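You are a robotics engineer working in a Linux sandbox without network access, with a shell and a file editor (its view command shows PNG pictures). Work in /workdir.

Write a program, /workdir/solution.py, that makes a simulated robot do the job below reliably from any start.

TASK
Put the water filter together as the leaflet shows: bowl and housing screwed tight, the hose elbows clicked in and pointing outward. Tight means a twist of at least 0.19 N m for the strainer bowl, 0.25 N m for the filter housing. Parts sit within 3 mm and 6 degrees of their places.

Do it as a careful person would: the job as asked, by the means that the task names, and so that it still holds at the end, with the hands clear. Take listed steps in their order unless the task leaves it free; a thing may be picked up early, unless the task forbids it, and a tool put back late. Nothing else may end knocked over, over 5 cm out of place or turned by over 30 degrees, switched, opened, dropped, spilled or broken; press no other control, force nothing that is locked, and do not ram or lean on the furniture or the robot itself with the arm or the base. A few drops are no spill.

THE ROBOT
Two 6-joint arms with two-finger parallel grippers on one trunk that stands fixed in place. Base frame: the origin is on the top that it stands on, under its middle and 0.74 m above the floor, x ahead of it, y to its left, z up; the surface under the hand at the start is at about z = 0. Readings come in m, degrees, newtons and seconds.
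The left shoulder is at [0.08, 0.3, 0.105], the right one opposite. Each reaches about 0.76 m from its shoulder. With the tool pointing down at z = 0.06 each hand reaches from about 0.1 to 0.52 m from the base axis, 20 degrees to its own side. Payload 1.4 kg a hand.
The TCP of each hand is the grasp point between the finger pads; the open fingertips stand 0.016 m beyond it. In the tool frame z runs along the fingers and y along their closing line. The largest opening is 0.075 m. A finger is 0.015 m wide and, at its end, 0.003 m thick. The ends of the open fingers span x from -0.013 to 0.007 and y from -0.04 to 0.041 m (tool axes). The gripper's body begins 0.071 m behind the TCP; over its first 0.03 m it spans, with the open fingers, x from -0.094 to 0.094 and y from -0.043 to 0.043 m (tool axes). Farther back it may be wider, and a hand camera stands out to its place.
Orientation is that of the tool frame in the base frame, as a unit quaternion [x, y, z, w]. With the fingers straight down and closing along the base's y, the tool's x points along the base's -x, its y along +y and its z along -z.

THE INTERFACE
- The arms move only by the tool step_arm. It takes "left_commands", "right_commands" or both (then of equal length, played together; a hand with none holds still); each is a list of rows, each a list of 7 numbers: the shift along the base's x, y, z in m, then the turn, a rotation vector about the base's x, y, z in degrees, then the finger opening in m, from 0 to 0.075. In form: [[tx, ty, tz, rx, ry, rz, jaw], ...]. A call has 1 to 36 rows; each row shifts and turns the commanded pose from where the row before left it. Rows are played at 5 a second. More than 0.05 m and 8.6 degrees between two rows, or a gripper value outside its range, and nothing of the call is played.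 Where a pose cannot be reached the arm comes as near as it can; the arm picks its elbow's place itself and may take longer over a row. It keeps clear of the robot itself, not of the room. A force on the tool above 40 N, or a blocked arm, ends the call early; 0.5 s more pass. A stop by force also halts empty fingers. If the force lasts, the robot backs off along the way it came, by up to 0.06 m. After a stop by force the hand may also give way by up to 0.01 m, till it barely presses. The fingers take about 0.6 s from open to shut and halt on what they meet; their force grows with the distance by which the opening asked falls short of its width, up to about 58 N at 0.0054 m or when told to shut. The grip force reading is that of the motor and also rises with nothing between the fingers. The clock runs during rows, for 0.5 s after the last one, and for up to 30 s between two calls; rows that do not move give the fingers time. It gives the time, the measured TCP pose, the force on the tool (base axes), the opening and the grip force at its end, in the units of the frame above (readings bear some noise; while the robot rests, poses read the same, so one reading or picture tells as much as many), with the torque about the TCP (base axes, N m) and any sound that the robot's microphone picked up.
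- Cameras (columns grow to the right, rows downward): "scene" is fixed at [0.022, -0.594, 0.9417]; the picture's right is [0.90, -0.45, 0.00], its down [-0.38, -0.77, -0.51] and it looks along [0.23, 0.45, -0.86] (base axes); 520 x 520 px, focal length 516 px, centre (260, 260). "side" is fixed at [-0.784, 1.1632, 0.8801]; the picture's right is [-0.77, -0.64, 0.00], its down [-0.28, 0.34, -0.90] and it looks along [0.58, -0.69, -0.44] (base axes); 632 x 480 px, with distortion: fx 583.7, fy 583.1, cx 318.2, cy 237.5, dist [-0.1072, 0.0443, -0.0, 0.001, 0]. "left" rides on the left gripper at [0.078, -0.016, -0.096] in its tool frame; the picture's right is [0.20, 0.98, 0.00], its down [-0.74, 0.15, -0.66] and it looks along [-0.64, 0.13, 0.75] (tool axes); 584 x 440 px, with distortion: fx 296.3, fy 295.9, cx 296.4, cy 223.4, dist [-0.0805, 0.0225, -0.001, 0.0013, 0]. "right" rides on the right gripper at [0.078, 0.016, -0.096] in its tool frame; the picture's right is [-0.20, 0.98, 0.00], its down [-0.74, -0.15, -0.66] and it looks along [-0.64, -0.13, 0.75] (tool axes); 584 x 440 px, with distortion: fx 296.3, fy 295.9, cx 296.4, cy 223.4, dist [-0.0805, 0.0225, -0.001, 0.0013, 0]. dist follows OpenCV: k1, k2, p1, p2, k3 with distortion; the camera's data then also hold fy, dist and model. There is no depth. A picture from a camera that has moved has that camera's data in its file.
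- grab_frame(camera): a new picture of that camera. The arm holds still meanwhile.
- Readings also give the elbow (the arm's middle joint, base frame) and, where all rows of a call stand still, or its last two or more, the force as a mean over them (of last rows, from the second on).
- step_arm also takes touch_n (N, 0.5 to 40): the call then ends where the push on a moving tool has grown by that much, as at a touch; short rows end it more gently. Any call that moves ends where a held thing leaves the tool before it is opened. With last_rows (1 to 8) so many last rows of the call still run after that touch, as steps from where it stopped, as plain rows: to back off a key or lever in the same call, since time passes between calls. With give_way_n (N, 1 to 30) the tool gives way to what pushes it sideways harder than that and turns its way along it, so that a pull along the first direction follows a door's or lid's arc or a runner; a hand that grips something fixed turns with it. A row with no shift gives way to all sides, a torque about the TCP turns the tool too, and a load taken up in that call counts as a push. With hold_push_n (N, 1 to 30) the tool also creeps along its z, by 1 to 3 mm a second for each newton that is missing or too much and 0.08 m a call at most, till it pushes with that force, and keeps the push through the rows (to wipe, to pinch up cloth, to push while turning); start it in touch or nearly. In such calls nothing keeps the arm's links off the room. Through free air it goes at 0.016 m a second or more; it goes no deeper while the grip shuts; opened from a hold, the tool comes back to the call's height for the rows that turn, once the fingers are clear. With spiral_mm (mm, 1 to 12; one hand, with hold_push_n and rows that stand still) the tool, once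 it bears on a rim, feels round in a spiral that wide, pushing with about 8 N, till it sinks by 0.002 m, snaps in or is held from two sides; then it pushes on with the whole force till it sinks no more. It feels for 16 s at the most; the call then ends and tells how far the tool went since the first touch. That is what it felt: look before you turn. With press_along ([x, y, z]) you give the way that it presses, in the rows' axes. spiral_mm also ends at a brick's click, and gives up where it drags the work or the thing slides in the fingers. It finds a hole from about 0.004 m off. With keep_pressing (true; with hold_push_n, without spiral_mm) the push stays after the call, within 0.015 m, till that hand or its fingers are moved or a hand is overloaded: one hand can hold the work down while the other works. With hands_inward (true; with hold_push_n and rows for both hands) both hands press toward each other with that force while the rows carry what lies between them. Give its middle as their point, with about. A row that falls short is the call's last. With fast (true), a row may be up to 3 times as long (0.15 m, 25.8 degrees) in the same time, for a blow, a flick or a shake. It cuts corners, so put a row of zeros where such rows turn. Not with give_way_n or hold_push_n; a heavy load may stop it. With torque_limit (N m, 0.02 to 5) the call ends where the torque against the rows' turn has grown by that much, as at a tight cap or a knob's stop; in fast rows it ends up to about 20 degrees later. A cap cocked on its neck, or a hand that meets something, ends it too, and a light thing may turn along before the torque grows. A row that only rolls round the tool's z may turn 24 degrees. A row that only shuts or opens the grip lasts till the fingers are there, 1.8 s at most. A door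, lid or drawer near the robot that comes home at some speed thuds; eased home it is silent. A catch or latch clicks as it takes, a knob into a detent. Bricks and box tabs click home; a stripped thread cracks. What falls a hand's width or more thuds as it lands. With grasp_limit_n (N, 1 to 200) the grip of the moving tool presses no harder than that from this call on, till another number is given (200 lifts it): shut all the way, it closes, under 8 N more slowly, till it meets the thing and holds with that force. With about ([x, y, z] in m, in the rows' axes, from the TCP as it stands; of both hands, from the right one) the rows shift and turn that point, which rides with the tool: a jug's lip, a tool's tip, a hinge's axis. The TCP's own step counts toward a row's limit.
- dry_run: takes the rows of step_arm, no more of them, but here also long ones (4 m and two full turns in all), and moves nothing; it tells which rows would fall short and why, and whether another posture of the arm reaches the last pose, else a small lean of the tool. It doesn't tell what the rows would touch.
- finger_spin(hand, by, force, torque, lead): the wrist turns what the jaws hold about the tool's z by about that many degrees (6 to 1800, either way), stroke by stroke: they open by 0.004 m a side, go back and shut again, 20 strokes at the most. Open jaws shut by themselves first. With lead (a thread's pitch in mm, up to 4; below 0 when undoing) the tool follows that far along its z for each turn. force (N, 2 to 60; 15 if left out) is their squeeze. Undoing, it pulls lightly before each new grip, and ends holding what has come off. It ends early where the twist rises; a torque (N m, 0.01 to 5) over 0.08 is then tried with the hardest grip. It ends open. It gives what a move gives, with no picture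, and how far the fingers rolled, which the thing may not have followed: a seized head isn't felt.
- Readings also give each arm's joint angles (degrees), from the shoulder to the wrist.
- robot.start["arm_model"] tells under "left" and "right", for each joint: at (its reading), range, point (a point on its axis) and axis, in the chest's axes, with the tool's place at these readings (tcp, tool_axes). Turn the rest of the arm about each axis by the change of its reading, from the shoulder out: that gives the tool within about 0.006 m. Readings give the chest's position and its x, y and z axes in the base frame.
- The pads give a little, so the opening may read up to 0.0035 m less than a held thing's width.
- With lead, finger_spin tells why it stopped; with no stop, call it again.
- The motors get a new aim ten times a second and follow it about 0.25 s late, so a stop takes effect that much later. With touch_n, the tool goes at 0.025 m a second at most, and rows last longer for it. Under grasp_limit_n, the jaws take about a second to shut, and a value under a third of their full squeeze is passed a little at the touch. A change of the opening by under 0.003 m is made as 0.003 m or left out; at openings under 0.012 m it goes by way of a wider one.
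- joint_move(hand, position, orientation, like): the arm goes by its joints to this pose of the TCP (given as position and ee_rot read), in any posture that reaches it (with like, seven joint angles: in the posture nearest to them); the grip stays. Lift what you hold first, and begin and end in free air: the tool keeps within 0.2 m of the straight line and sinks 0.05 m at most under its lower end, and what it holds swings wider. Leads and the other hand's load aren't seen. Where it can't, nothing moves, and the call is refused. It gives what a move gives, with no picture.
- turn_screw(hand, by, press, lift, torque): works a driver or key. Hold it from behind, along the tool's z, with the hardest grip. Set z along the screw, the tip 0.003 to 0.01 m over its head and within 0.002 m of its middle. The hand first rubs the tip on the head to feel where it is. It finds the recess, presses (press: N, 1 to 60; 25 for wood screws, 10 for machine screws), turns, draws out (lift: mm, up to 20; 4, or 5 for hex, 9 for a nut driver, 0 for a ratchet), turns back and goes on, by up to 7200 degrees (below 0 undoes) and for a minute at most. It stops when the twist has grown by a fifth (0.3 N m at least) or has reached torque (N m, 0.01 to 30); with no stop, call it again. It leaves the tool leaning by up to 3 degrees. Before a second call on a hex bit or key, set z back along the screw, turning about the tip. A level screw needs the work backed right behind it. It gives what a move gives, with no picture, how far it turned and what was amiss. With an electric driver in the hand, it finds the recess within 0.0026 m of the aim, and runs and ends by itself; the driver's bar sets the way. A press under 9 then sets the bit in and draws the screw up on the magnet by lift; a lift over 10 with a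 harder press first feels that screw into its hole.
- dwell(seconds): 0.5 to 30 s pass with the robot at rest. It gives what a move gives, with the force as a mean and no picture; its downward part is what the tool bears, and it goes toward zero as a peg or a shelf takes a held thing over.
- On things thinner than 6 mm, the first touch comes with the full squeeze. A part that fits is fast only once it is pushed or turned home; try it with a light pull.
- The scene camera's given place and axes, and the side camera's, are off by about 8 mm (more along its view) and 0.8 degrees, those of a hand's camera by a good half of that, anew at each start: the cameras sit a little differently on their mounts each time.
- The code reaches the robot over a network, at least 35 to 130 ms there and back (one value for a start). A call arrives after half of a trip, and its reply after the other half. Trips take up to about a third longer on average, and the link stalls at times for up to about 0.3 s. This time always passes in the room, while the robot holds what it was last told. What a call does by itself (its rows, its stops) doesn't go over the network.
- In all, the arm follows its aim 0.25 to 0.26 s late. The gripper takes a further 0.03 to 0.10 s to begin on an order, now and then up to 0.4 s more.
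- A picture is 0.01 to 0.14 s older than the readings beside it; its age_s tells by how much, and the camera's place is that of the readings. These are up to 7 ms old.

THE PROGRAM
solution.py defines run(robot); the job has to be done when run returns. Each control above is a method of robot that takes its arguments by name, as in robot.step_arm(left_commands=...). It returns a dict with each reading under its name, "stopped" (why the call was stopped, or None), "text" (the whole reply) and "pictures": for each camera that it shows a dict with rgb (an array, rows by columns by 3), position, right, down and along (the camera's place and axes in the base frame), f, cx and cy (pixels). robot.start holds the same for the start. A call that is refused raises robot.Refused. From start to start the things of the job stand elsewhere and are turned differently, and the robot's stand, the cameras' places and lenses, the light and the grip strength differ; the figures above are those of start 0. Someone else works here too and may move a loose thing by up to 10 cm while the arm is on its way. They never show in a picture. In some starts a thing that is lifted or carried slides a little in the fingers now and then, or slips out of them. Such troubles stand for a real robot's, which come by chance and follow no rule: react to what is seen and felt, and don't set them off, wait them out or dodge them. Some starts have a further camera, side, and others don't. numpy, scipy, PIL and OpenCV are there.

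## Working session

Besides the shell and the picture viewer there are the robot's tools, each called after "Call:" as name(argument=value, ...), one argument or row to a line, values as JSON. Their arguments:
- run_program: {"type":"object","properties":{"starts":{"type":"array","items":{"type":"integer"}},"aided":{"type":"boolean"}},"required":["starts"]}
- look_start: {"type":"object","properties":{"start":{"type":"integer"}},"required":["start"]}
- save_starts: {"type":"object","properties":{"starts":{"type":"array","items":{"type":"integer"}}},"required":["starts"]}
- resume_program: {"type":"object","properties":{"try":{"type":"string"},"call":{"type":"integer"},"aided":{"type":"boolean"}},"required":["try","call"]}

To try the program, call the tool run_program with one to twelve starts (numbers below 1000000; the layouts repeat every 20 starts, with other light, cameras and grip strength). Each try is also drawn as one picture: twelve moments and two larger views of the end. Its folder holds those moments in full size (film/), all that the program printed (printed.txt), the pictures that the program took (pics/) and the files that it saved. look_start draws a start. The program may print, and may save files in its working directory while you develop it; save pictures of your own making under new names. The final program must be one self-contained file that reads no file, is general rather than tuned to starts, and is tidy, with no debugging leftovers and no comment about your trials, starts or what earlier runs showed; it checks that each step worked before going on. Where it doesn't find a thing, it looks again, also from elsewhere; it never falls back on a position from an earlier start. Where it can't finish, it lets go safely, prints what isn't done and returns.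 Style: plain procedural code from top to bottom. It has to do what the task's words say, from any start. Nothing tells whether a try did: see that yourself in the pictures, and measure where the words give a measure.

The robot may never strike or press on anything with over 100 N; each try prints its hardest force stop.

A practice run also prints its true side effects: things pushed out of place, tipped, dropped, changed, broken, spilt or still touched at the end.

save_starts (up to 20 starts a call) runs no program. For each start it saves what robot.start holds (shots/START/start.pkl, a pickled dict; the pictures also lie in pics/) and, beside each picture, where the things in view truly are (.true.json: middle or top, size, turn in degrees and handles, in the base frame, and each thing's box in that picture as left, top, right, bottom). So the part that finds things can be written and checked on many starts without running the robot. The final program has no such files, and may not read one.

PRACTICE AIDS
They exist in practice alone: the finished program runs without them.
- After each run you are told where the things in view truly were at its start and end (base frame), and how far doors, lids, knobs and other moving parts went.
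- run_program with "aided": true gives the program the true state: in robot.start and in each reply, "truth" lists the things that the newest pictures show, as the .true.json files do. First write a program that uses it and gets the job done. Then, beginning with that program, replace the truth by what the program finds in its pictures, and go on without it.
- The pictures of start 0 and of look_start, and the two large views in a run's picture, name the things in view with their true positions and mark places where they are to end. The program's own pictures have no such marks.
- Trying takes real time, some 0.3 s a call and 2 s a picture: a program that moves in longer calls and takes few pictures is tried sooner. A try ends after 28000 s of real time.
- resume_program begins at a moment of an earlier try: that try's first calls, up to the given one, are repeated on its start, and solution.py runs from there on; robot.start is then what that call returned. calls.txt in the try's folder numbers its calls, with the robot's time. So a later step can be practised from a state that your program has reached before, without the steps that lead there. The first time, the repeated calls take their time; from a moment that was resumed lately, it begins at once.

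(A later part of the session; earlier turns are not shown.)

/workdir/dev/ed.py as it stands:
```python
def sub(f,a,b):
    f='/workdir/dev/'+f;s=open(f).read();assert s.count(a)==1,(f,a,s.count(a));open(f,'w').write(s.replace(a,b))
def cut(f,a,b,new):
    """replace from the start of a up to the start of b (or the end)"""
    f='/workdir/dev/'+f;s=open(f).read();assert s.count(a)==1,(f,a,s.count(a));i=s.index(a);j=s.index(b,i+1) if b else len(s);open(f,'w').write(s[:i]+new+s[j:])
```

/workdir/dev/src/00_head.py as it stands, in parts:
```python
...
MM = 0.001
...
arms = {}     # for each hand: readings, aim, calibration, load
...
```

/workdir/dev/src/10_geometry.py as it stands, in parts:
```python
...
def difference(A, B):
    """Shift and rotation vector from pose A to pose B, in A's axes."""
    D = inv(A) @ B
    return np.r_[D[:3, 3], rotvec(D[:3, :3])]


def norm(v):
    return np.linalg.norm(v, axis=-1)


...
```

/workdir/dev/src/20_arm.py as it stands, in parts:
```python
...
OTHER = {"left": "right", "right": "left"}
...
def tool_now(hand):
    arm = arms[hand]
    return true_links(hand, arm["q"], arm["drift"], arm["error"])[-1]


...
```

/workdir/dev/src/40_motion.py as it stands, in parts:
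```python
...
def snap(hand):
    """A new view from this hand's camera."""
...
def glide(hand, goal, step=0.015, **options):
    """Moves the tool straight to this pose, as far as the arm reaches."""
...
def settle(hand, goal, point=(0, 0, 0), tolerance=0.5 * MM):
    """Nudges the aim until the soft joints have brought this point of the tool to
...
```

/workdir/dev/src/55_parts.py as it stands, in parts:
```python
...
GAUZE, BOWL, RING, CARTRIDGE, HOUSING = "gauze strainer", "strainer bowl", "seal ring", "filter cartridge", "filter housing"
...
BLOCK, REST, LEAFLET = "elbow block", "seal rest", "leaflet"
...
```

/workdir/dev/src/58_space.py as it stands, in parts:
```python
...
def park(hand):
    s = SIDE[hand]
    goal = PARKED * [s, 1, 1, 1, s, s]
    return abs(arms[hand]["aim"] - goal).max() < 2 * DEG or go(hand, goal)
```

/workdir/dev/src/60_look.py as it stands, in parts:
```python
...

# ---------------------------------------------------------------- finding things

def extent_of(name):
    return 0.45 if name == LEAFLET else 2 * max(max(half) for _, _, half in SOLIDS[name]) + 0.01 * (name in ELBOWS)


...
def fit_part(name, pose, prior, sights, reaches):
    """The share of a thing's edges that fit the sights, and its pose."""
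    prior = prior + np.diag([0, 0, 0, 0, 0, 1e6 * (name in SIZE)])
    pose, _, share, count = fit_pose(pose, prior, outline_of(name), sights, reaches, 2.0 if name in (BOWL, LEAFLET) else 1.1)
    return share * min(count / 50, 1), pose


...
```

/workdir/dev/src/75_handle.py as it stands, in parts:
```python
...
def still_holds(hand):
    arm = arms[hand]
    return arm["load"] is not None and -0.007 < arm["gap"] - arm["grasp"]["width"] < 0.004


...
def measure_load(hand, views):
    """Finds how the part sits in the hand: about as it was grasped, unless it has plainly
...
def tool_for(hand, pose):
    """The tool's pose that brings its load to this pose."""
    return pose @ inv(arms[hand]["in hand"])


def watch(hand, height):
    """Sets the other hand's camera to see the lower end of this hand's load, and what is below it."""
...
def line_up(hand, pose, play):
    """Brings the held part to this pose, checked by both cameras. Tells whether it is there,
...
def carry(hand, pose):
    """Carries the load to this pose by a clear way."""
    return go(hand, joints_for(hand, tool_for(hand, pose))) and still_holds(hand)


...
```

```bash
cd /workdir/dev; cat src/75_handle.py
```

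```text
# ---------------------------------------------------------------- finding a part again

END_ON = {BOWL: 0.52, HOUSING: 0.83}   # cosine between a part's axis and the best line of sight to its ends


def points_on(name):
    return apply(things[name], skin(SOLIDS[name], extent_of(name) / 3))


def close_views(name, count=2):
    """Views of the place where a thing was last seen, from different sides."""
    views = []
    for _ in range(count):
        view = look_at(free_hands(), points_on(name), (0.13, 0.22), (42, 88), without=(name, RING if name == REST else None),
                       bonus=from_another_side(middle_of(name), views, 0.5))
        views += [view] if view is not None else []
    return views


def search_for(name):
    """Looks for a part all over the bench, first where it was last seen."""
    last = middle_of(name) if name in things else np.array([0.3, 0, 0])
    things.pop(name, None)
    for hand in free_hands():
        park(hand)
    job["unknown"], views, found = 0.1, [], False
    for _ in range(2):
        unseen = weights_about(last, 0.2)
        while not found and cover(unseen, views, 2):
            share, pose, _ = find_in(name, views[-2:], views)
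            found = is_sure(name, share + 0.08)
    job["unknown"] = 0.0
    require(found, f"the {name} was not found")
    things[name] = pose


def reversed_pose(name, pose):
    return pose @ shift(z=SIZE[name][1]) @ turned(Y, math.pi)


def end_vote(name, view):
    """Above zero if a view along the bowl or the housing agrees with its pose about which end is open.
    The housing's bore is darker than its rim. From the clear bowl's open end the rim shows as a
    band with less blue; from its other end the opening is a pale disc."""
    camera, middle = camera_of(view), middle_of(name)
    along = unit(camera[:3, 3] - middle) @ things[name][:3, 2]
    near = frame(axes(-np.sign(along) * things[name][:3, 2], camera[:3, 3] - middle), middle) @ shift(z=-MIDDLE[name][2])

    def tint(points):
        uv = pixels(view, apply(inv(camera) @ near, np.array(points) * MM))
        free = ~lookup(view["mask"], uv, True)
        return np.median([lookup(plane, uv[free], 0) for plane in colours(view)], 1) if free.mean() > 0.5 else np.full(3, np.nan)

    if name == HOUSING:
        light, _, blue = tint(circle(0, 0, 0, 26, BLUE)[:, :3]) - tint(circle(0, 0, 0, 16, BLUE)[:, :3])
        votes = np.clip([(light + blue - 0.22) / 0.1], -3, 3)
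    else:
        blue = np.array([tint([[r * math.cos(a), r * math.sin(a), 0] for a in np.linspace(-1, 1, 23)])[2] for r in range(12, 30)])
        band = np.max([min(blue[k - 6:k].max(), blue[k:k + 7].max()) - blue[k] for k in range(6, 12)])
        patch = [(k, y) for k in np.linspace(0, 1, 5) for y in range(-9, 10, 2)]
        _, red, blue = tint([[14 * k - 10, y, 58] for k, y in patch]) - tint([[-20, y, 42 + 7 * k] for k, y in patch])
        votes = np.clip([(band - 0.065) / 0.03, (blue - red + 0.19) / 0.05], -1.5, 1.5)
    return -np.sign(along) * np.nansum(votes) * (abs(abs(along) - END_ON[name]) < 0.17)


def find_open_end(name, views):
    """Turns a hollow part's pose the right way round. Adds the views that it takes."""
    def bonus(hand, q, eyes):
        return (from_another_side(middle_of(name), views, 0.3)(hand, q, eyes)
                - 2 * abs(abs(unit(eyes - middle_of(name)) @ things[name][:3, 2]) - END_ON[name]))

    for attempt in range(5):
        view = look_at(free_hands(), points_on(name), (0.13, 0.2), (32, 70), bonus=bonus, without=(name,))
        views += [view] if view is not None else []
        things[name] = fit_thing(name, things[name], views, (5, 3, 2))[1]
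        vote = sum(end_vote(name, view) for view in views)
        if attempt and abs(vote) > 3.5:
            break
    if vote < 0:
        things[name] = fit_thing(name, reversed_pose(name, things[name]), views, (5, 3, 2))[1]


def locate(name):
    """Finds where a loose part lies now. Returns the close views that show it there."""
    for _ in range(4):
        if name in things:
            views = close_views(name)
            share, pose = fit_thing(name, things[name], views) if views else (0, None)
            if is_sure(name, share) and len(views) > 1 and is_plausible(name, pose, views):
                things[name] = pose
                return views
            share, pose, count = find_in(name, views, views)
            if is_sure(name, share + 0.08):
                things[name] = pose
                continue
        search_for(name)
    raise Unfinished(f"the {name} can't be made out")


# ---------------------------------------------------------------- taking and leaving a part

def still_holds(hand):
    arm = arms[hand]
    return arm["load"] is not None and -0.007 < arm["gap"] - arm["grasp"]["width"] < 0.004


def let_go(hand, opening=None):
    """Opens the hand; its load stays where it is."""
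    arm = arms[hand]
    solids_of()
    arm["load"] = None
    set_jaw(hand, arm["grasp"]["opening"] if opening is None else opening)


def back_off(hand):
    glide(hand, tool_now(hand) @ shift(z=-BACK_OFF), step=0.01)


def centred(in_hand, grasp):
    """A part's pose in the hand after the closing fingers have squared and centred it."""
    contact = in_hand @ grasp["pose"]
    squared = rotm(np.cross(contact[:3, 1], [0, 1, 0])) @ contact[:3, :3]
    return frame(squared, contact[:3, 3] * [1, 0, 1]) @ inv(grasp["pose"])


def close_on(hand, name, grasp, force):
    arm = arms[hand]
    set_jaw(hand, 0.0, grasp_limit_n=force)
    play(hand, [arm["aim"]])
    arm.update(load=name, grasp=grasp)
    arm["in hand"] = arm["as grasped"] = centred(inv(tool_now(hand)) @ things[name], grasp)
    return still_holds(hand)


def come_to(hand, tool, opening):
    """Brings the open hand in front of where it is to grasp."""
    park(OTHER[hand])
    before = tool @ shift(z=-BACK_OFF)
    return go(hand, joints_for(hand, before), opening) and settle(hand, before, tolerance=1.5 * MM) < 0.005


def reach_in(hand, tool):
    reply = glide(hand, tool, step=0.008, touch_n=10)
    return (not reply["cut"] or norm(tool_now(hand)[:3, 3] - tool[:3, 3]) < 0.004) and settle(hand, tool, tolerance=0.7 * MM) < 0.004


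def pick(name, plan, views):
    """Takes the part up as planned. Tells whether it is in the hand."""
    hand, grasp = plan["hand"], plan["grasp"]
    if not come_to(hand, plan["here"] @ grasp["pose"], grasp["opening"]):
        return False
    view = snap(hand)
    share, _ = fit_thing(name, plan["here"], [view], (6, 4, 2), view)
    _, pose = fit_thing(name, plan["here"], views + [view], (6, 4, 3, 2), view)
    if not is_sure(name, share + 0.2) or norm(apply(pose, MIDDLE[name]) - middle_of(name)) > 0.008:
        return False
    things[name] = pose
    tool = pose @ grasp["pose"]
    below = lowest_of(name, pose).clip(-0.005, 0.002) + MM - apply(tool, hand_corners(hand, grasp["opening"]))[:, 2].min()
    if reach_in(hand, shift(z=max(below, 0)) @ tool) and close_on(hand, name, grasp, GRIP_FORCE[name]):
        glide(hand, shift(z=0.04) @ tool_now(hand), step=0.01)
        if still_holds(hand):
            return True
    set_jaw(hand, grasp["opening"])
    arms[hand]["load"] = None
    back_off(hand)
    return False


def sight_by_head(view, name):
    """Like sight_of, with the camera's pose made more exact by the head's edges in the picture."""
    camera, screens = camera_of(view), screens_in(view, (name,))
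    pose, _, share, count = fit_pose(things["head"], spread(0.8 * MM, 0.15 * DEG, inv(camera) @ things["head"]), head_outline,
                                     [(view, camera, screens_in(view, ("head",)), 0)], (4, 2, 2))
    return (view, things["head"] @ inv(pose) @ camera, screens, 0.2) if share > 0.6 and count > 30 else (view, camera, screens, 1.0)


def measure_load(hand, views):
    """Finds how the part sits in the hand: about as it was grasped, unless it has plainly
    slid or swung since. Tells whether the views show it there."""
    arm = arms[hand]
    name, tool = arm["load"], tool_now(hand)
    sights = [sight_by_head(view, name) for view in views]

    def fit(slide, swing, reaches):
        spin = 6 * DEG if name in ELBOWS and arm["grasp"]["width"] < 0.03 else max(DEG, swing / 3)
        prior = spread((slide, 0.6 * MM, slide), (max(DEG, swing / 4), swing, spin), arm["as grasped"])
        return fit_part(name, tool @ arm["as grasped"], prior, sights, reaches)

    share, pose = fit(1.5 * MM, 2 * DEG, (6, 4, 2, 2))
    for reaches in ((12, 8, 5, 3, 2), (24, 18, 12, 8, 5, 3, 2)):
        if not is_sure(name, share - 0.05):
            slid = fit(reaches[0] * 0.4 * MM, reaches[0] * 0.7 * DEG, reaches)
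            if slid[0] > share + 0.1 and is_sure(name, slid[0] + 0.1):
                share, pose = slid
                arm["as grasped"] = inv(tool) @ pose
    if is_sure(name, share + 0.2):
        arm["in hand"] = inv(tool) @ pose
    return is_sure(name, share + 0.2)


def tool_for(hand, pose):
    """The tool's pose that brings its load to this pose."""
    return pose @ inv(arms[hand]["in hand"])


def watch(hand, height):
    """Sets the other hand's camera to see the lower end of this hand's load, and what is below it."""
    name, eye = arms[hand]["load"], (tool_now(hand) @ mount_of(hand))[:3, 3]
    solids_of()
    foot = things[name][:3, 3]
    points = np.vstack([circle(0, 0, z, extent_of(name) / 3, LIGHT, 8)[:, :3] for z in (-0.01, 0.005, height)]) + foot

    def across(hand, q, eyes):
        return 0.5 * abs(np.cross(unit((eyes - foot) * [1, 1, 0]), unit((eye - foot) * [1, 1, 0]))[:, 2])

    return look_at([OTHER[hand]], points, (0.13, 0.24), (12, 50), bonus=across, without=(name, "head", GAUZE, CARTRIDGE))


def line_up(hand, pose, play):
    """Brings the held part to this pose, checked by both cameras. Tells whether it is there,
    give or take that play. The clear bowl doesn't show against the head: it goes by its grasp."""
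    arm, watched = arms[hand], False
    for attempt in range(5):
        if attempt:
            glide(hand, tool_for(hand, pose), step=0.008)
        settle(hand, tool_for(hand, pose), arm["in hand"][:3, 3], play / 2)
        if arm["load"] != BOWL:
            side = snap(OTHER[hand]) if watched else watch(hand, 0.03)
            watched = side is not None
            if not still_holds(hand) or not measure_load(hand, [snap(hand)] + [side] * watched):
                return False
        off = difference(pose, tool_now(hand) @ arm["in hand"])
        off = max(norm(off[:2]), 0.03 * norm(off[3:5]))
        if off < play * (0.8 + 0.2 * attempt):
            break
    return still_holds(hand) and off < 2 * play


def carry(hand, pose):
    """Carries the load to this pose by a clear way."""
    return go(hand, joints_for(hand, tool_for(hand, pose))) and still_holds(hand)


def lower(hand, pose, force=4):
    """Lowers the load toward this pose till it touches. Returns how far above the pose it is."""
    glide(hand, tool_for(hand, pose), step=0.004, touch_n=force)
    return (tool_now(hand) @ arms[hand]["in hand"])[2, 3] - pose[2, 3]


def put_down(hand, pose=None):
    """Sets the load down on the bench at this pose, or else right below; looks for one that has slipped out."""
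    name = arms[hand]["load"]
    if pose is not None and still_holds(hand) and carry(hand, shift(z=0.025) @ pose):
        settle(hand, tool_for(hand, shift(z=0.025) @ pose), tolerance=MM)
    if still_holds(hand):
        now = tool_now(hand) @ arms[hand]["in hand"]
        lower(hand, shift(z=-0.008 - lowest_of(name, now)) @ now, 3)
        let_go(hand)
        back_off(hand)
    else:
        let_go(hand)
        search_for(name)


def set_aside(hand):
    """Puts the load down at a free spot, lying if its open end has to be told again."""
    arm = arms[hand]
    name, best = arm["load"], (0, None)
    for rest, poses in resting_poses(name):
        ease = ease_of(hand, name, dict(arm["grasp"], pose=inv(arm["in hand"])), poses, 0.04)
        ease = ease * (1 if (rest[2, 2] > 0.9) != (name in END_ON) else 0.3)
        best = max(best, (ease.max(), poses.reshape(-1, 4, 4)[ease.argmax()]), key=lambda option: option[0])
    put_down(hand, best[1])


def fetch(name, target, rise):
    """Gets a part into a hand that can take it to the target. Returns the hand, and the
    target as that hand can reach it."""
    known_end = False
    for _ in range(8):
        before = things.get(name)
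        views = locate(name)
        known_end = known_end and angle(before[:3, 2], things[name][:3, 2]) < 30 * DEG
        if name in END_ON and not known_end and (name == HOUSING or abs(things[name][2, 2]) < 0.5):
            find_open_end(name, views)
        plan = plan_for(name, target, rise)
        known_end = pick(name, plan, views)
        if known_end and plan["relay"]:
            put_down(plan["hand"], plan["there"])
        elif known_end:
            return plan["hand"], plan["there"]
    raise Unfinished(f"the {name} could not be picked up")
```

```bash
cd /workdir/dev; cat src/80_screw.py src/85_steps.py src/90_run.py x/debug.py x/spies.py; cat x/e14.py; cat ld.py ed.py
```

```text
# ---------------------------------------------------------------- the parts' places on the head

# For each part: its place along the head; the height of its lower end when it is home, and where it
# is let go; and the heights of the narrow places on its way down, each with the play that it has there.
WAY_DOWN = {GAUZE: (SMALL_BOSS[0], 0.054, 0.054, [(0.064, 0.9 * MM)]),
            BOWL: (SMALL_BOSS[0], 0.042, 0.051, [(0.094, 2 * MM), (0.054, MM)]),
            RING: (LARGE_BOSS[0], 0.042, 0.0575, [(0.062, 0.9 * MM)]),
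            CARTRIDGE: (LARGE_BOSS[0], 0.058, 0.058, [(0.068, 0.9 * MM)]),
            HOUSING: (LARGE_BOSS[0], 0.046, 0.053, [(0.138, 2 * MM), (0.058, MM)])} | {
    name: (x, HEAD_TOP - STEM, 0.034, [(HEAD_TOP, 0.8 * MM)]) for name, x in PORT.items()}
HOVER = 0.009


def seat_of(name):
    x, height, _, _ = WAY_DOWN[name]
    return things["head"] @ shift(x, 0, height) @ turned(Z, math.pi * (x < 0))


def at_height(pose, height):
    return shift(z=height - pose[2, 3]) @ pose


def find_on_head(name, guess):
    """Looks at a part that should be about at this pose on the head. Returns how far
    it is off its seat, or None if it doesn't show there."""
    things[name], views = guess, []
    for _ in range(2):
        views += close_views(name)
        prior = spread((3 * MM, 3 * MM, 5 * MM), (4 * DEG, 4 * DEG, 15 * DEG), shift(*-MIDDLE[name]))
        share, pose = fit_part(name, guess, prior, [sight_by_head(view, name) for view in views], (12, 8, 5, 3, 2)) if views else (0, None)
        if is_sure(name, share + 0.1):
            things[name] = pose
            return difference(seat_of(name), pose)
    return None


def is_home(name):
    off = find_on_head(name, seat_of(name))
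    return off is not None and norm(off[:3]) < 2.5 * MM and norm(off[3:6 if name in ELBOWS else 5]) < 4.5 * DEG


# ---------------------------------------------------------------- screwing

STROKE_STEP = 6 * DEG
TIGHT = {BOWL: 0.19, HOUSING: 0.25}
TWIST_DOUBT = 0.15   # how much of a twist that is read may be the joints' friction, in N m
MOST_TURNS = 5.5


def longest_run(good):
    """The first index and the length of the longest run of True."""
    edges = np.flatnonzero(np.diff(np.r_[0, good, 0].astype(int))).reshape(-1, 2)
    return max(((a, b - a) for a, b in edges), key=lambda run: run[1], default=(0, 0))


def plan_strokes(name):
    """The hand and grasp that can turn an upright part farthest clockwise, and the tool's poses along that stroke."""
    radius, height = SIZE[name]
    poses = frame(None, things[name][:3, 3]) @ turned(Z, -np.arange(0, 4 * math.pi, STROKE_STEP))
    best = (0, None, None, None)
    for hand in arms:
        for lean in (0, 8, 16, 25, -8, -16, 35):
            grasp = grasp_at(shift(z=height - 0.016), lean, (-0.001, 0.004), 2 * radius, 1)
            ease = np.tile(ease_of(hand, name, grasp, poses[:len(poses) // 2], 0.01), 2)
            first, count = longest_run(ease > 0.45)
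            merit = min(count, 24) * (1 - abs(lean) / 70) * ease[first:first + count].sum() / max(count, 1)
            if merit > best[0]:
                first += max(count - 26, 0) // 2
                best = (merit, hand, grasp, poses[first:first + min(count, 26)] @ grasp["pose"])
    require(best[0] > 2, f"no hand can turn the {name}")
    return best[1:]


def stroke(hand, grasp, tools, force, press):
    """Grips, takes the tool through its poses while it presses down by so much, lets go and
    turns back. Returns the twist that it met at the end; None if the fingers found nothing."""
    arm = arms[hand]
    settle(hand, tools[0], tolerance=1.2 * MM)
    set_jaw(hand, 0.0, grasp_limit_n=force)
    play(hand, list(joints_for(hand, shift(z=-press) @ tools)))
    along = tool_now(hand)[:3, 2]
    twist = min(arm["torque"][2], arm["torque"] @ along / along[2]) if abs(arm["gap"] - grasp["width"]) < 0.005 else None
    set_jaw(hand, grasp["opening"])
    back = joints_for(hand, tools)
    play(hand, list(back[norm(back - arm["aim"]).argmin()::-1]))
    return twist


def feel_top(hand, name):
    """How far above its place the top of a part is that stands below this hand."""
    top = seat_of(name)[2, 3] + SIZE[name][1]
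    set_jaw(hand, 0.0, grasp_limit_n=30)
    start = tool_now(hand)

    def height():
        return apply(tool_now(hand), hand_corners(hand, 0.0))[:, 2].min() - top

    glide(hand, shift(z=-height() - 0.006) @ start, step=0.004, touch_n=4)
    felt = height()
    glide(hand, start, step=0.008)
    return felt


def screw_tight(name):
    """Screws a part on that stands on its thread. The fingers' squeeze limits the twist: they slip, and
    grip a little harder each time. Tells whether the part is tight and home; if not, it is left loose."""
    things[name], job["level"] = at_height(seat_of(name), WAY_DOWN[name][2]), 0.0
    hand, grasp, tools = plan_strokes(name)
    require(come_to(hand, tools[0], grasp["opening"]), f"the hand doesn't get to the {name} to turn it")
    force, turns, tight = 13, 0, False
    if reach_in(hand, tools[0]):
        while turns < MOST_TURNS and not tight:
            twist = stroke(hand, grasp, tools, force, 2.5 * MM)
            if twist is None:
                break
            tight = twist > TIGHT[name] + TWIST_DOUBT
            force = min(force * (1.2 if twist > TWIST_DOUBT else 1), 50)
            turns += (len(tools) - 1) * STROKE_STEP / (2 * math.pi) * (0.3 if twist > TWIST_DOUBT else 1)
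    back_off(hand)
    if tight and abs(feel_top(hand, name)) < 2.5 * MM:
        things[name] = seat_of(name)
        return True
    if turns and come_to(hand, tools[-1], grasp["opening"]) and reach_in(hand, tools[-1]):
        for _ in range(int(min(turns + 1, 4) * 2 * math.pi / ((len(tools) - 1) * STROKE_STEP)) + 1):
            stroke(hand, grasp, tools[::-1], 45, 0.0)
        back_off(hand)
    return False


# ---------------------------------------------------------------- turning an elbow outward and clicking it in

STIFFNESS = np.array([80, 80, 80, 10, 10, 10])   # of the joints, in N m a radian


def plan_twist(name, off):
    """The hand and grasp that turn an elbow, which sits in its port and is off by this angle,
    nearest to outward, and its turns on the way."""
    best = (-math.inf, None, None, None)
    for way in (off, off - math.copysign(2 * math.pi, off)):
        turns = np.linspace(way, 0, int(abs(way) / STROKE_STEP) + 2)
        for hand in arms:
            for grasp in elbow_grasps()[0]:
                ease = grasp["merit"] * ease_of(hand, name, grasp, seat_of(name) @ turned(Z, turns), 0.01)
                count = np.argmin(np.r_[ease > 0.15, False])
                merit = ease[:count].min() - 0.15 * abs(way) - 3 * abs(turns[count - 1]) if count else -math.inf
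                best = max(best, (merit, hand, grasp, turns[:count]), key=lambda plan: plan[0])
    require(best[1], f"no hand can turn the {name}")
    return best[1:]


def push(hand, forces):
    """Pushes straight down with each of these forces in turn, till something clicks. The
    aim leads each joint by what its share of the force bends it. Tells whether it clicked."""
    arm, rest = arms[hand], arms[hand]["aim"]
    frames = links(base_of(hand), arm["q"])
    lead = np.array([T[:3, axis] @ np.cross(frames[-1][:3, 3] - T[:3, 3], -UP) for T, axis in zip(frames, JOINT_AXIS)]) / STIFFNESS
    for force in forces:
        reply = play(hand, joint_line(hand, arm["aim"], rest + force * lead, 0.004, 1.5 * DEG), rest=3)
        clicked = "snap" in reply.get("heard", "") or "click" in reply.get("heard", "")
        if clicked or reply["cut"]:
            break
    play(hand, joint_line(hand, arm["aim"], rest, 0.008, 3 * DEG))
    return clicked


def click_in(name):
    """Turns an elbow that stands in its port outward and pushes it home. Tells whether it is there."""
    clicked, job["level"] = False, 0.0
    guess = at_height(frame(axes(UP, things[name][:3, 0]), seat_of(name)[:3, 3]), HEAD_TOP - STEM + 2 * MM)
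    for _ in range(5):
        off = find_on_head(name, guess)
        if off is None:
            return False
        if clicked and norm(off[:3]) < 2.5 * MM and norm(off[3:]) < 4 * DEG:
            return True
        hand, grasp, turns = plan_twist(name, off[5])
        tools = shift(z=off[2]) @ seat_of(name) @ turned(Z, turns) @ grasp["pose"]
        require(come_to(hand, tools[0], grasp["opening"]), f"the hand doesn't get to the {name} to turn it")
        if reach_in(hand, tools[0]) and close_on(hand, name, grasp, 45):
            play(hand, list(joints_for(hand, tools)))
            settle(hand, tools[-1])
            if abs(turns[-1]) < DEG and measure_load(hand, [snap(hand)]):
                clicked = push(hand, (8, 14, 20, 26, 32)) or clicked
        arms[hand]["grasp"] = grasp
        let_go(hand)
        back_off(hand)
        guess = things[name]
    return False


# ---------------------------------------------------------------- the steps of the leaflet

def bring_down(hand, there):
    """Lines the load up over each narrow place and lowers it to where it is to be let go.
    Tells whether it got there."""
    name = arms[hand]["load"]
    _, _, free, narrows = WAY_DOWN[name]
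    for height, play in narrows:
        over = at_height(there, height + HOVER)
        if lower(hand, over) > 0.004 or not line_up(hand, over, play):
            return False
    close = at_height(there, narrows[-1][0] + 2 * MM)
    if lower(hand, close) < 2 * MM:
        settle(hand, tool_for(hand, close), arms[hand]["in hand"][:3, 3])
    left = lower(hand, at_height(there, free - 2 * MM)) - 2 * MM
    for _ in range(2 * (name != RING)):
        if left > 2.5 * MM:
            glide(hand, shift(z=-3 * MM) @ tool_now(hand), step=0.002)
            left = (tool_now(hand) @ arms[hand]["in hand"])[2, 3] - free
    return still_holds(hand) and left < {BOWL: 0.01, HOUSING: 0.004}.get(name, 0.005 if name in ELBOWS else 0.003)


def set_on(name):
    """Fetches a part and leaves it on the head. Tells whether that worked; if not, the part is on the bench."""
    _, _, free, narrows = WAY_DOWN[name]
    lowest, top = free + 0.008 * (name == RING), narrows[0][0] + HOVER + 0.004
    hand, there = fetch(name, at_height(seat_of(name), lowest), top - lowest)
    above = at_height(there, top)
    for _ in range(3):
        if not carry(hand, above):
            break
        if bring_down(hand, there):
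            let_go(hand)
            back_off(hand)
            return True
        if still_holds(hand):
            glide(hand, shift(z=top - (tool_now(hand) @ arms[hand]["in hand"])[2, 3]) @ tool_now(hand), step=0.005)
    set_aside(hand)
    return False


def install(name):
    finish = screw_tight if name in TIGHT else click_in if name in ELBOWS else is_home
    for _ in range(4):
        if set_on(name) and finish(name):
            return
    raise Unfinished(f"the {name} doesn't go into its place")


def withdraw():
    """Puts down what the hands still hold and takes them away from the work."""
    for hand, arm in arms.items():
        try:
            if still_holds(hand):
                set_aside(hand)
            park(hand)
        except (Unfinished, job["robot"].Refused) as trouble:
            print(f"The {hand} hand stays where it is: {trouble}")


def run(robot):
    set_up(robot)
    to_do = list(PARTS)
    try:
        survey()
        while to_do:
            install(to_do[0])
            to_do.pop(0)
    except (Unfinished, robot.Refused) as trouble:
        print(f"Stopped: {trouble}. Not fitted: {', '.join(to_do)}.")
    withdraw()
    if not to_do:
        print("The filter is put together.")
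import pickle,time,copy,traceback,sys,base64,zlib
np.set_printoptions(precision=4,suppress=True,linewidth=170)
DBG={'views':[],'calls':[],'truth':{},'marks':[],'base':0}
def _state(): return copy.deepcopy(dict(arms={h:{k:v for k,v in a.items() if k not in('lens',)} for h,a in arms.items()},things=things,job={k:v for k,v in job.items() if k not in('robot','sightings')}))
def _truth(r):
    t=r.get('truth')
    if t: DBG['truth']=t
_snap=snap
def snap(hand):
    v=_snap(hand)
    d={k:x for k,x in v.items() if k not in('rgb','mask','border')};d['state']=_state();d['truth']=DBG['truth'];d['call']=len(DBG['calls'])
    v['n']=len(DBG['views']);DBG['views'].append(d);return v
class Spy:
    def __init__(s,robot): s._r=robot;s.start=robot.start;s.Refused=robot.Refused;_truth(robot.start)
    def __getattr__(s,name):
        def f(**kw):
            r=getattr(s._r,name)(**kw);_truth(r)
            DBG['calls'].append((name,kw,{k:v for k,v in r.items() if k not in('pictures','truth')}))
            extra=[l for l in r['text'].split('\n') if 'out of reach' in l or 'sound' in l.lower()]
            if name!='dry_run' and (r['stopped'] or extra): print('   [',DBG['base']+len(DBG['calls']),'stop:',str(r['stopped'])[:90],str(extra)[:200] if extra else '',']')
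            return r
        return f
def mark(label):
    DBG['marks'].append((label,DBG['base']+len(DBG['calls']),_state(),{h:{k:v for k,v in a['lens'].items() if k!='border'} for h,a in arms.items()}));print('== mark',label,'call',DBG['marks'][-1][1],'view',len(DBG['views']))
def begin(robot):
    if 'RESUME' not in globals(): set_up(Spy(robot));return None
    label,n,s,lens=pickle.loads(zlib.decompress(base64.b85decode(RESUME)))
    DBG['base']=n;arms.update(s['arms']);things.update(s['things']);job.update(s['job'],robot=Spy(robot),sightings=[])
    b=np.ones((440,584),bool);b[4:-4,4:-4]=False
    for h in arms: arms[h]['lens']=dict(lens[h],border=b)
    return label
def dump():
    DBG['end']=_state();DBG['sightings']=job.get('sightings')
    pickle.dump(DBG,open('dbg.pkl','wb'))
def mm(x): return (np.asarray(x)*1000).round(1)
def dg(x): return np.degrees(x).round(1)
def tell(p):
    g=p['grasp'];return f"{p['hand']} merit {p['merit']:.2f} lean {np.degrees(angle(g['pose'][:3,2],-UP))*np.sign(g['pose'][2,0]):.0f} w{g['width']*1000:.0f}"+(f" RELAY to {p['there'][:3,3].round(2)} z{p['there'][:3,2].round(1)}" if p['relay'] else '')
def spy_on(name,show):
    f=globals()[name]
    def g(*a,**k):
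        n=len(DBG['calls']);r=f(*a,**k);s=show(r,len(DBG['calls'])-n,*a,**k)
        if s: print(' ',name,s)
        return r
    globals()[name]=g
def guarded(body):
    def run(robot):
        try: body(robot)
        except Exception: traceback.print_exc(file=sys.stdout)
        finally: dump()
    return run
spy_on('find_in',lambda r,n,name,*a:f'{name} {r[0]:.2f}/{r[2]}' if not is_sure(name,r[0]-0.08) else '')
spy_on('settle',lambda r,n,*a,**k:f'{r*1000:.1f}mm {n} calls' if r>0.002 else '')
spy_on('plan_for',lambda r,n,name,*a:name+' '+tell(r))
spy_on('pick',lambda r,n,*a:'' if r else 'FAILED')
spy_on('go',lambda r,n,*a:'' if r else f'FAILED after {n}')
spy_on('find_open_end',lambda r,n,name,views:str([(v['n'],round(float(end_vote(name,v)),1)) for v in views]))
spy_on('close_on',lambda r,n,hand,*a:f"{r} gap {mm(arms[hand]['gap'])} force {DBG['calls'][-1][2][hand+'_grasp_force']}")
def held(r,n,hand,views):
    a=arms[hand];d=difference(inv(a['grasp']['pose']),a['in hand']);return f"{r} views {[v['n'] for v in views]} vs nominal {mm(d[:3])} {dg(d[3:])}"
spy_on('measure_load',held)
def inhead(T): return apply(inv(things['head']),T[:3,3])
spy_on('find_on_head',lambda r,n,name,*a:f'{name} '+('None' if r is None else f'{mm(r[:3])} {dg(r[3:])}'))
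spy_on('feel_top',lambda r,n,*a:str(mm(r)))
spy_on('plan_strokes',lambda r,n,name:f"{r[0]} {len(r[2])} lean {dg(angle(r[1]['pose'][:3,2],-UP))}")
spy_on('plan_twist',lambda r,n,name,off:f"{r[0]} {dg(r[2][0])}..{dg(r[2][-1])} lean {dg(angle(r[1]['pose'][:3,2],-UP))*np.sign(r[1]['pose'][2,0])}")
spy_on('push',lambda r,n,*a:f'{r} {n}')
spy_on('line_up',lambda r,n,*a:'' if r else 'FAILED')
spy_on('bring_down',lambda r,n,hand,there:f"{r} at {mm(apply(inv(seat_of(arms[hand]['load'])),(tool_now(hand)@arms[hand]['in hand'])[:3,3]))}")
spy_on('search_for',lambda r,n,name:f'{name} {mm(middle_of(name))}')
spy_on('set_aside',lambda r,n,*a:'done')
_stroke=stroke
def stroke(*a):
    r=_stroke(*a);print('  twist',r if r is None else round(r,2),end=';');return r
_push=push
def push(hand,forces):
    n=len(DBG['calls']);mark('push');r=_push(hand,forces)
    for _,kw,x in DBG['calls'][n-1:]:
        if hand+'_position' in x: print('   ',x[hand+'_position'],x[hand+'_ee_rot'],x.get(hand+'_mean force'),x[hand+'_ft_torque'],[l for l in x['text'].split('\n') if not l.startswith(('left','right','chest','time'))])
    return r
def body(robot):
    at=begin(robot)
    print(click_in(ELBOWS[0]));mark('green done')
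    install(ELBOWS[1]);mark('orange done')
run=guarded(body)
import sys,glob,pickle,os,json
sys.path.insert(0,'/workdir/dev')
import build
exec(build.lib())
np.set_printoptions(precision=4,suppress=True,linewidth=170)
def mm(x): return (np.asarray(x)*1000).round(1)
def dg(x): return np.degrees(x).round(1)
def load(run,state='end'):
    run=glob.glob(f'/workdir/runs/{run}*')[0] if not run.startswith('/') else run
    D=pickle.load(open(run+'/dbg.pkl','rb'))
    fs=sorted([f for f in glob.glob(run+'/pics/*.png') if not os.path.basename(f).startswith('000_')],key=lambda f:int(os.path.basename(f).split('_')[0]))
    V=D['views'];fs=fs[len(fs)-len(V):];assert len(fs)==len(V),(len(fs),len(V))
    restore(D['end'])
    for i,(f,v) in enumerate(zip(fs,V)):
        v['file']=f;v['n']=i;v['rgb']=cv2.imread(f)[:,:,::-1].copy()
        b=np.ones(v['rgb'].shape[:2],bool);b[4:-4,4:-4]=False;v['border']=b
        v['mask']=hand_mask(v)
    return D,V
def restore(s):
    import copy
    s=copy.deepcopy(s);arms.clear();arms.update(s['arms']);things.clear();things.update(s['things'])
    job.update(s.get('job',{}));job.setdefault('level',0.0);job.setdefault('unknown',0.0)
    job.setdefault('sightings',[]);job.setdefault('random',np.random.default_rng(0))
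def sheet(ims,cols,out='/tmp/a.png',scale=1.0):
    ims=[cv2.resize(i,None,fx=scale,fy=scale,interpolation=cv2.INTER_AREA if scale<1 else cv2.INTER_CUBIC) if scale!=1 else i for i in ims]
    h=max(i.shape[0] for i in ims);w=max(i.shape[1] for i in ims);cols=min(cols,len(ims))
    W=np.zeros((h*((len(ims)+cols-1)//cols),w*cols,3),np.uint8)
    for j,i in enumerate(ims): W[(j//cols)*h:(j//cols)*h+i.shape[0],(j%cols)*w:(j%cols)*w+i.shape[1]]=i
    cv2.imwrite(out,W[...,::-1])
def draw_fit(view,seen,outline,zoom=2,screens=(),size=None,masked=True,rot=True):
    rows=outline(inv(seen)[:3,3]);P=apply(seen,rows[:,:3]);uv=pixels(view,P)
    keep=(P[:,2]>0.03)&~lookup(view['mask'] if masked else view['border'],uv,True)&~hidden(P,np.zeros(3),screens,MM)
    off,_,_,good,_=match_edges(view,seen,outline,2,screens);uv=uv[keep]
    im=cv2.resize(view['rgb'],None,fx=zoom,fy=zoom,interpolation=cv2.INTER_CUBIC)
    for p,o,g in zip(uv,off,good):
        cv2.circle(im,tuple(np.rint((p+.5)*zoom-.5).astype(int)),1,(0,255,255) if g and abs(o)<0.9 else (255,0,255) if g else (255,255,0),-1)
    if size and len(uv):
        c=(uv.max(0)+uv.min(0))/2*zoom;w,h=size;im=cv2.getRectSubPix(im,(w,h),tuple(map(float,np.rint(c)+.5)))
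    return im[::-1,::-1] if rot else im
def draw_pts(im,view,P,col=(255,0,255),zoom=1,cam=None):
    Yc=apply(inv(camera_of(view) if cam is None else cam),P);uv=pixels(view,Yc)[(Yc[:,2]>0.02)&(norm(Yc[:,:2])<1.45*Yc[:,2])]
    for p in uv: cv2.circle(im,tuple(np.rint((p+.5)*zoom-.5).astype(int)),0 if zoom==1 else 1,col,-1)
def sub(f,a,b):
    f='/workdir/dev/'+f;s=open(f).read();assert s.count(a)==1,(f,a,s.count(a));open(f,'w').write(s.replace(a,b))
def cut(f,a,b,new):
    """replace from the start of a up to the start of b (or the end)"""
    f='/workdir/dev/'+f;s=open(f).read();assert s.count(a)==1,(f,a,s.count(a));i=s.index(a);j=s.index(b,i+1) if b else len(s);open(f,'w').write(s[:i]+new+s[j:])
```

```bash
cd /workdir/dev; cp -r src /tmp/src_before_ctx; python3 - <<'E'
from ed import *
sub('src/60_look.py',"reaches, 2.0 if name in (BOWL, LEAFLET) else 1.1)","reaches, EDGE_TOLERANCE.get(name, 1.1))")
sub('src/60_look.py',"def extent_of(name):","EDGE_TOLERANCE = {BOWL: 2.0, LEAFLET: 2.0, HOUSING: 1.4}\n\n\ndef extent_of(name):")
sub('src/60_look.py',"# ---------------------------------------------------------------- finding things\n\n","# ---------------------------------------------------------------- finding things\n\n")
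cut('src/75_handle.py','def line_up(','def carry(','''def line_up(hand, pose, tolerance):
    """Brings the held part to this pose, checked by both cameras. Tells whether it is there.
    The clear bowl doesn't show against the head: it goes by its grasp."""
    arm, watched, off = arms[hand], False, math.inf
    for attempt in range(5):
        if attempt:
            glide(hand, tool_for(hand, pose), step=0.008)
        settle(hand, tool_for(hand, pose), arm["in hand"][:3, 3], tolerance / 2)
        if arm["load"] != BOWL:
            side = snap(OTHER[hand]) if watched else watch(hand, 0.03)
            watched = side is not None
            if not still_holds(hand) or not measure_load(hand, [snap(hand)] + [side] * watched):
                off = math.inf
                break
        off = difference(pose, tool_now(hand) @ arm["in hand"])
        off = max(norm(off[:2]), 0.03 * norm(off[3:5]))
        if off < tolerance * (0.8 + 0.2 * attempt):
            break
    park(OTHER[hand])
    return still_holds(hand) and off < 3 * MM


''')
sub('src/85_steps.py',"for height, play in narrows:","for height, room in narrows:")
sub('src/85_steps.py',"line_up(hand, over, play)","line_up(hand, over, room)")
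E
cat t21.py t28.py | head -60; grep -n "orange" -A14 /workdir/runs/019_start0/printed.txt | tail -50
```

```text
exec(open('/workdir/dev/gfit.py').read())
def show_held(run,name,ns,cols=4,size=400,out='/tmp/a.png',zoom=2):
    D,V=load(run);ims=[]
    for n in ns:
        v=V[n];restore(v['state']);later=V[min(n+2,len(V)-1)]['state']
        h=[h for h in arms if arms[h]['load']]
        pose=tool_now(h[0])@later['arms'][h[0]]['in hand'] if h else things[name]
        im=draw_fit(v,inv(camera_of(v))@pose,outline_of(name),zoom,screens=placed(inv(camera_of(v)),screens_in(v,(name,REST))),size=(size,size)).copy()
        cv2.putText(im,str(n),(5,25),0,0.8,(255,255,255),2);ims.append(im)
    sheet(ims,cols,out)
if __name__=='__main__': show_held(sys.argv[1],eval(sys.argv[2]),eval(sys.argv[3]))
from ld import *
def replay(run,pairs,first=None):
    D,V=load(run)
    for p in pairs:
        restore(V[max(p)]['state']);h=[h for h in arms if arms[h]['load']][0];a=arms[h]
        if first is None: first=V[min(p)]['state']['arms'][h]['in hand']
        a['as grasped']=first
        shares=[];f=fit_part
        def g(*x): r=f(*x);shares.append(round(r[0],2));return r
        globals()['fit_part']=g;import ld;ld.fit_part=g
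        ok=measure_load(h,[V[k] for k in p]);ld.fit_part=f;globals()['fit_part']=f
        d=difference(inv(a['grasp']['pose']),a['in hand']);print(run,p,a['load'],ok,shares,mm(d[:3]),dg(d[3:]))
replay('019',[(k+1,k) for k in range(21,50,2)])
replay('017',[(k+1,k) for k in range(8,22,2)])
replay('015',[(5,4),(7,6),(9,8)]);replay('015',[(19,18)]);replay('018',[(4,3)])
D=pickle.load(open('/workdir/runs/019_start0/dbg.pkl','rb'));print([ (c[2].get('heard')) for c in D['calls'] if 'heard' in c[2]['text']])
63:  plan_for orange elbow right merit 0.39 lean 90 w20 RELAY to [0.19 0.07 0.01] z[-0.5 -0.9  0. ]
64-  close_on True gap 20.0 force 23.1
65-   [ 855 stop: stopped in row 10 (right hand): the force on the tool changed by as much as was asked; the  ]
66:  plan_for orange elbow right merit 0.72 lean 50 w48
67-  close_on True gap 47.5 force 23.0
68-  measure_load True views [22, 21] vs nominal [-1.8  0.   0.2] [-0.8  1.1 -0.7]
69-  measure_load True views [24, 23] vs nominal [-2.9 -1.   0.6] [-1.8  2.8 -0.8]
70-  measure_load True views [26, 25] vs nominal [-1.9  0.   0.3] [-0.6  1.5 -1.3]
71-  measure_load True views [28, 27] vs nominal [-2.  -0.4  0.3] [-1.3  1.7 -1.1]
72-  measure_load True views [30, 29] vs nominal [-3.5 -0.9  0.7] [-2.3  3.2 -1. ]
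73-  line_up FAILED
74-  bring_down False at [-0.8  1.4 28.5]
75-  measure_load True views [32, 31] vs nominal [-1.4  0.7  0.1] [-0.   1.  -1.3]
76-  measure_load True views [34, 33] vs nominal [-1.8 -1.4  0.7] [-2.5  1.6 -0.6]
77-  measure_load True views [36, 35] vs nominal [-3.9 -3.9  1.2] [-5.7  4.3  0.4]
78-  measure_load True views [38, 37] vs nominal [-1.5  1.3 -0.6] [ 1.3  1.2 -1.4]
79-  measure_load True views [40, 39] vs nominal [-1.8 -0.4  0.3] [-1.3  1.3 -0.9]
80-  line_up FAILED
--
91:  find_in orange elbow 0.23/1
92:  find_in orange elbow 0.00/0
93:  find_in orange elbow 0.00/0
94:  find_in orange elbow 0.00/0
95:  find_in orange elbow 0.00/0
96:  find_in orange elbow 0.00/0
97:  find_in orange elbow 0.00/0
98:  find_in orange elbow 0.00/0
99-Traceback (most recent call last):
100-  File "solution.py", line 2122, in run
101-    try: body(robot)
102-         ~~~~^^^^^^^
103-  File "solution.py", line 2158, in body
104:    install(ELBOWS[1]);mark('orange done')
105-    ~~~~~~~^^^^^^^^^^^
106-  File "solution.py", line 2070, in install
107-    if set_on(name) and finish(name):
108-       ~~~~~~^^^^^^
109-  File "solution.py", line 2052, in set_on
110-    hand, there = fetch(name, at_height(seat_of(name), lowest), top - lowest)
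111-                  ~~~~~^^^^^^^^^^^^^^^^^^^^^^^^^^^^^^^^^^^^^^^^^^^^^^^^^^^^^^
112-  File "solution.py", line 1823, in fetch
113-    views = locate(name)
114-  File "solution.py", line 1646, in locate
115-    search_for(name)
116-    ~~~~~~~~~~^^^^^^
117-  File "solution.py", line 2116, in g
118-    n=len(DBG['calls']);r=f(*a,**k);s=show(r,len(DBG['calls'])-n,*a,**k)
--
125:<run_path>.Unfinished: the orange elbow was not found
```

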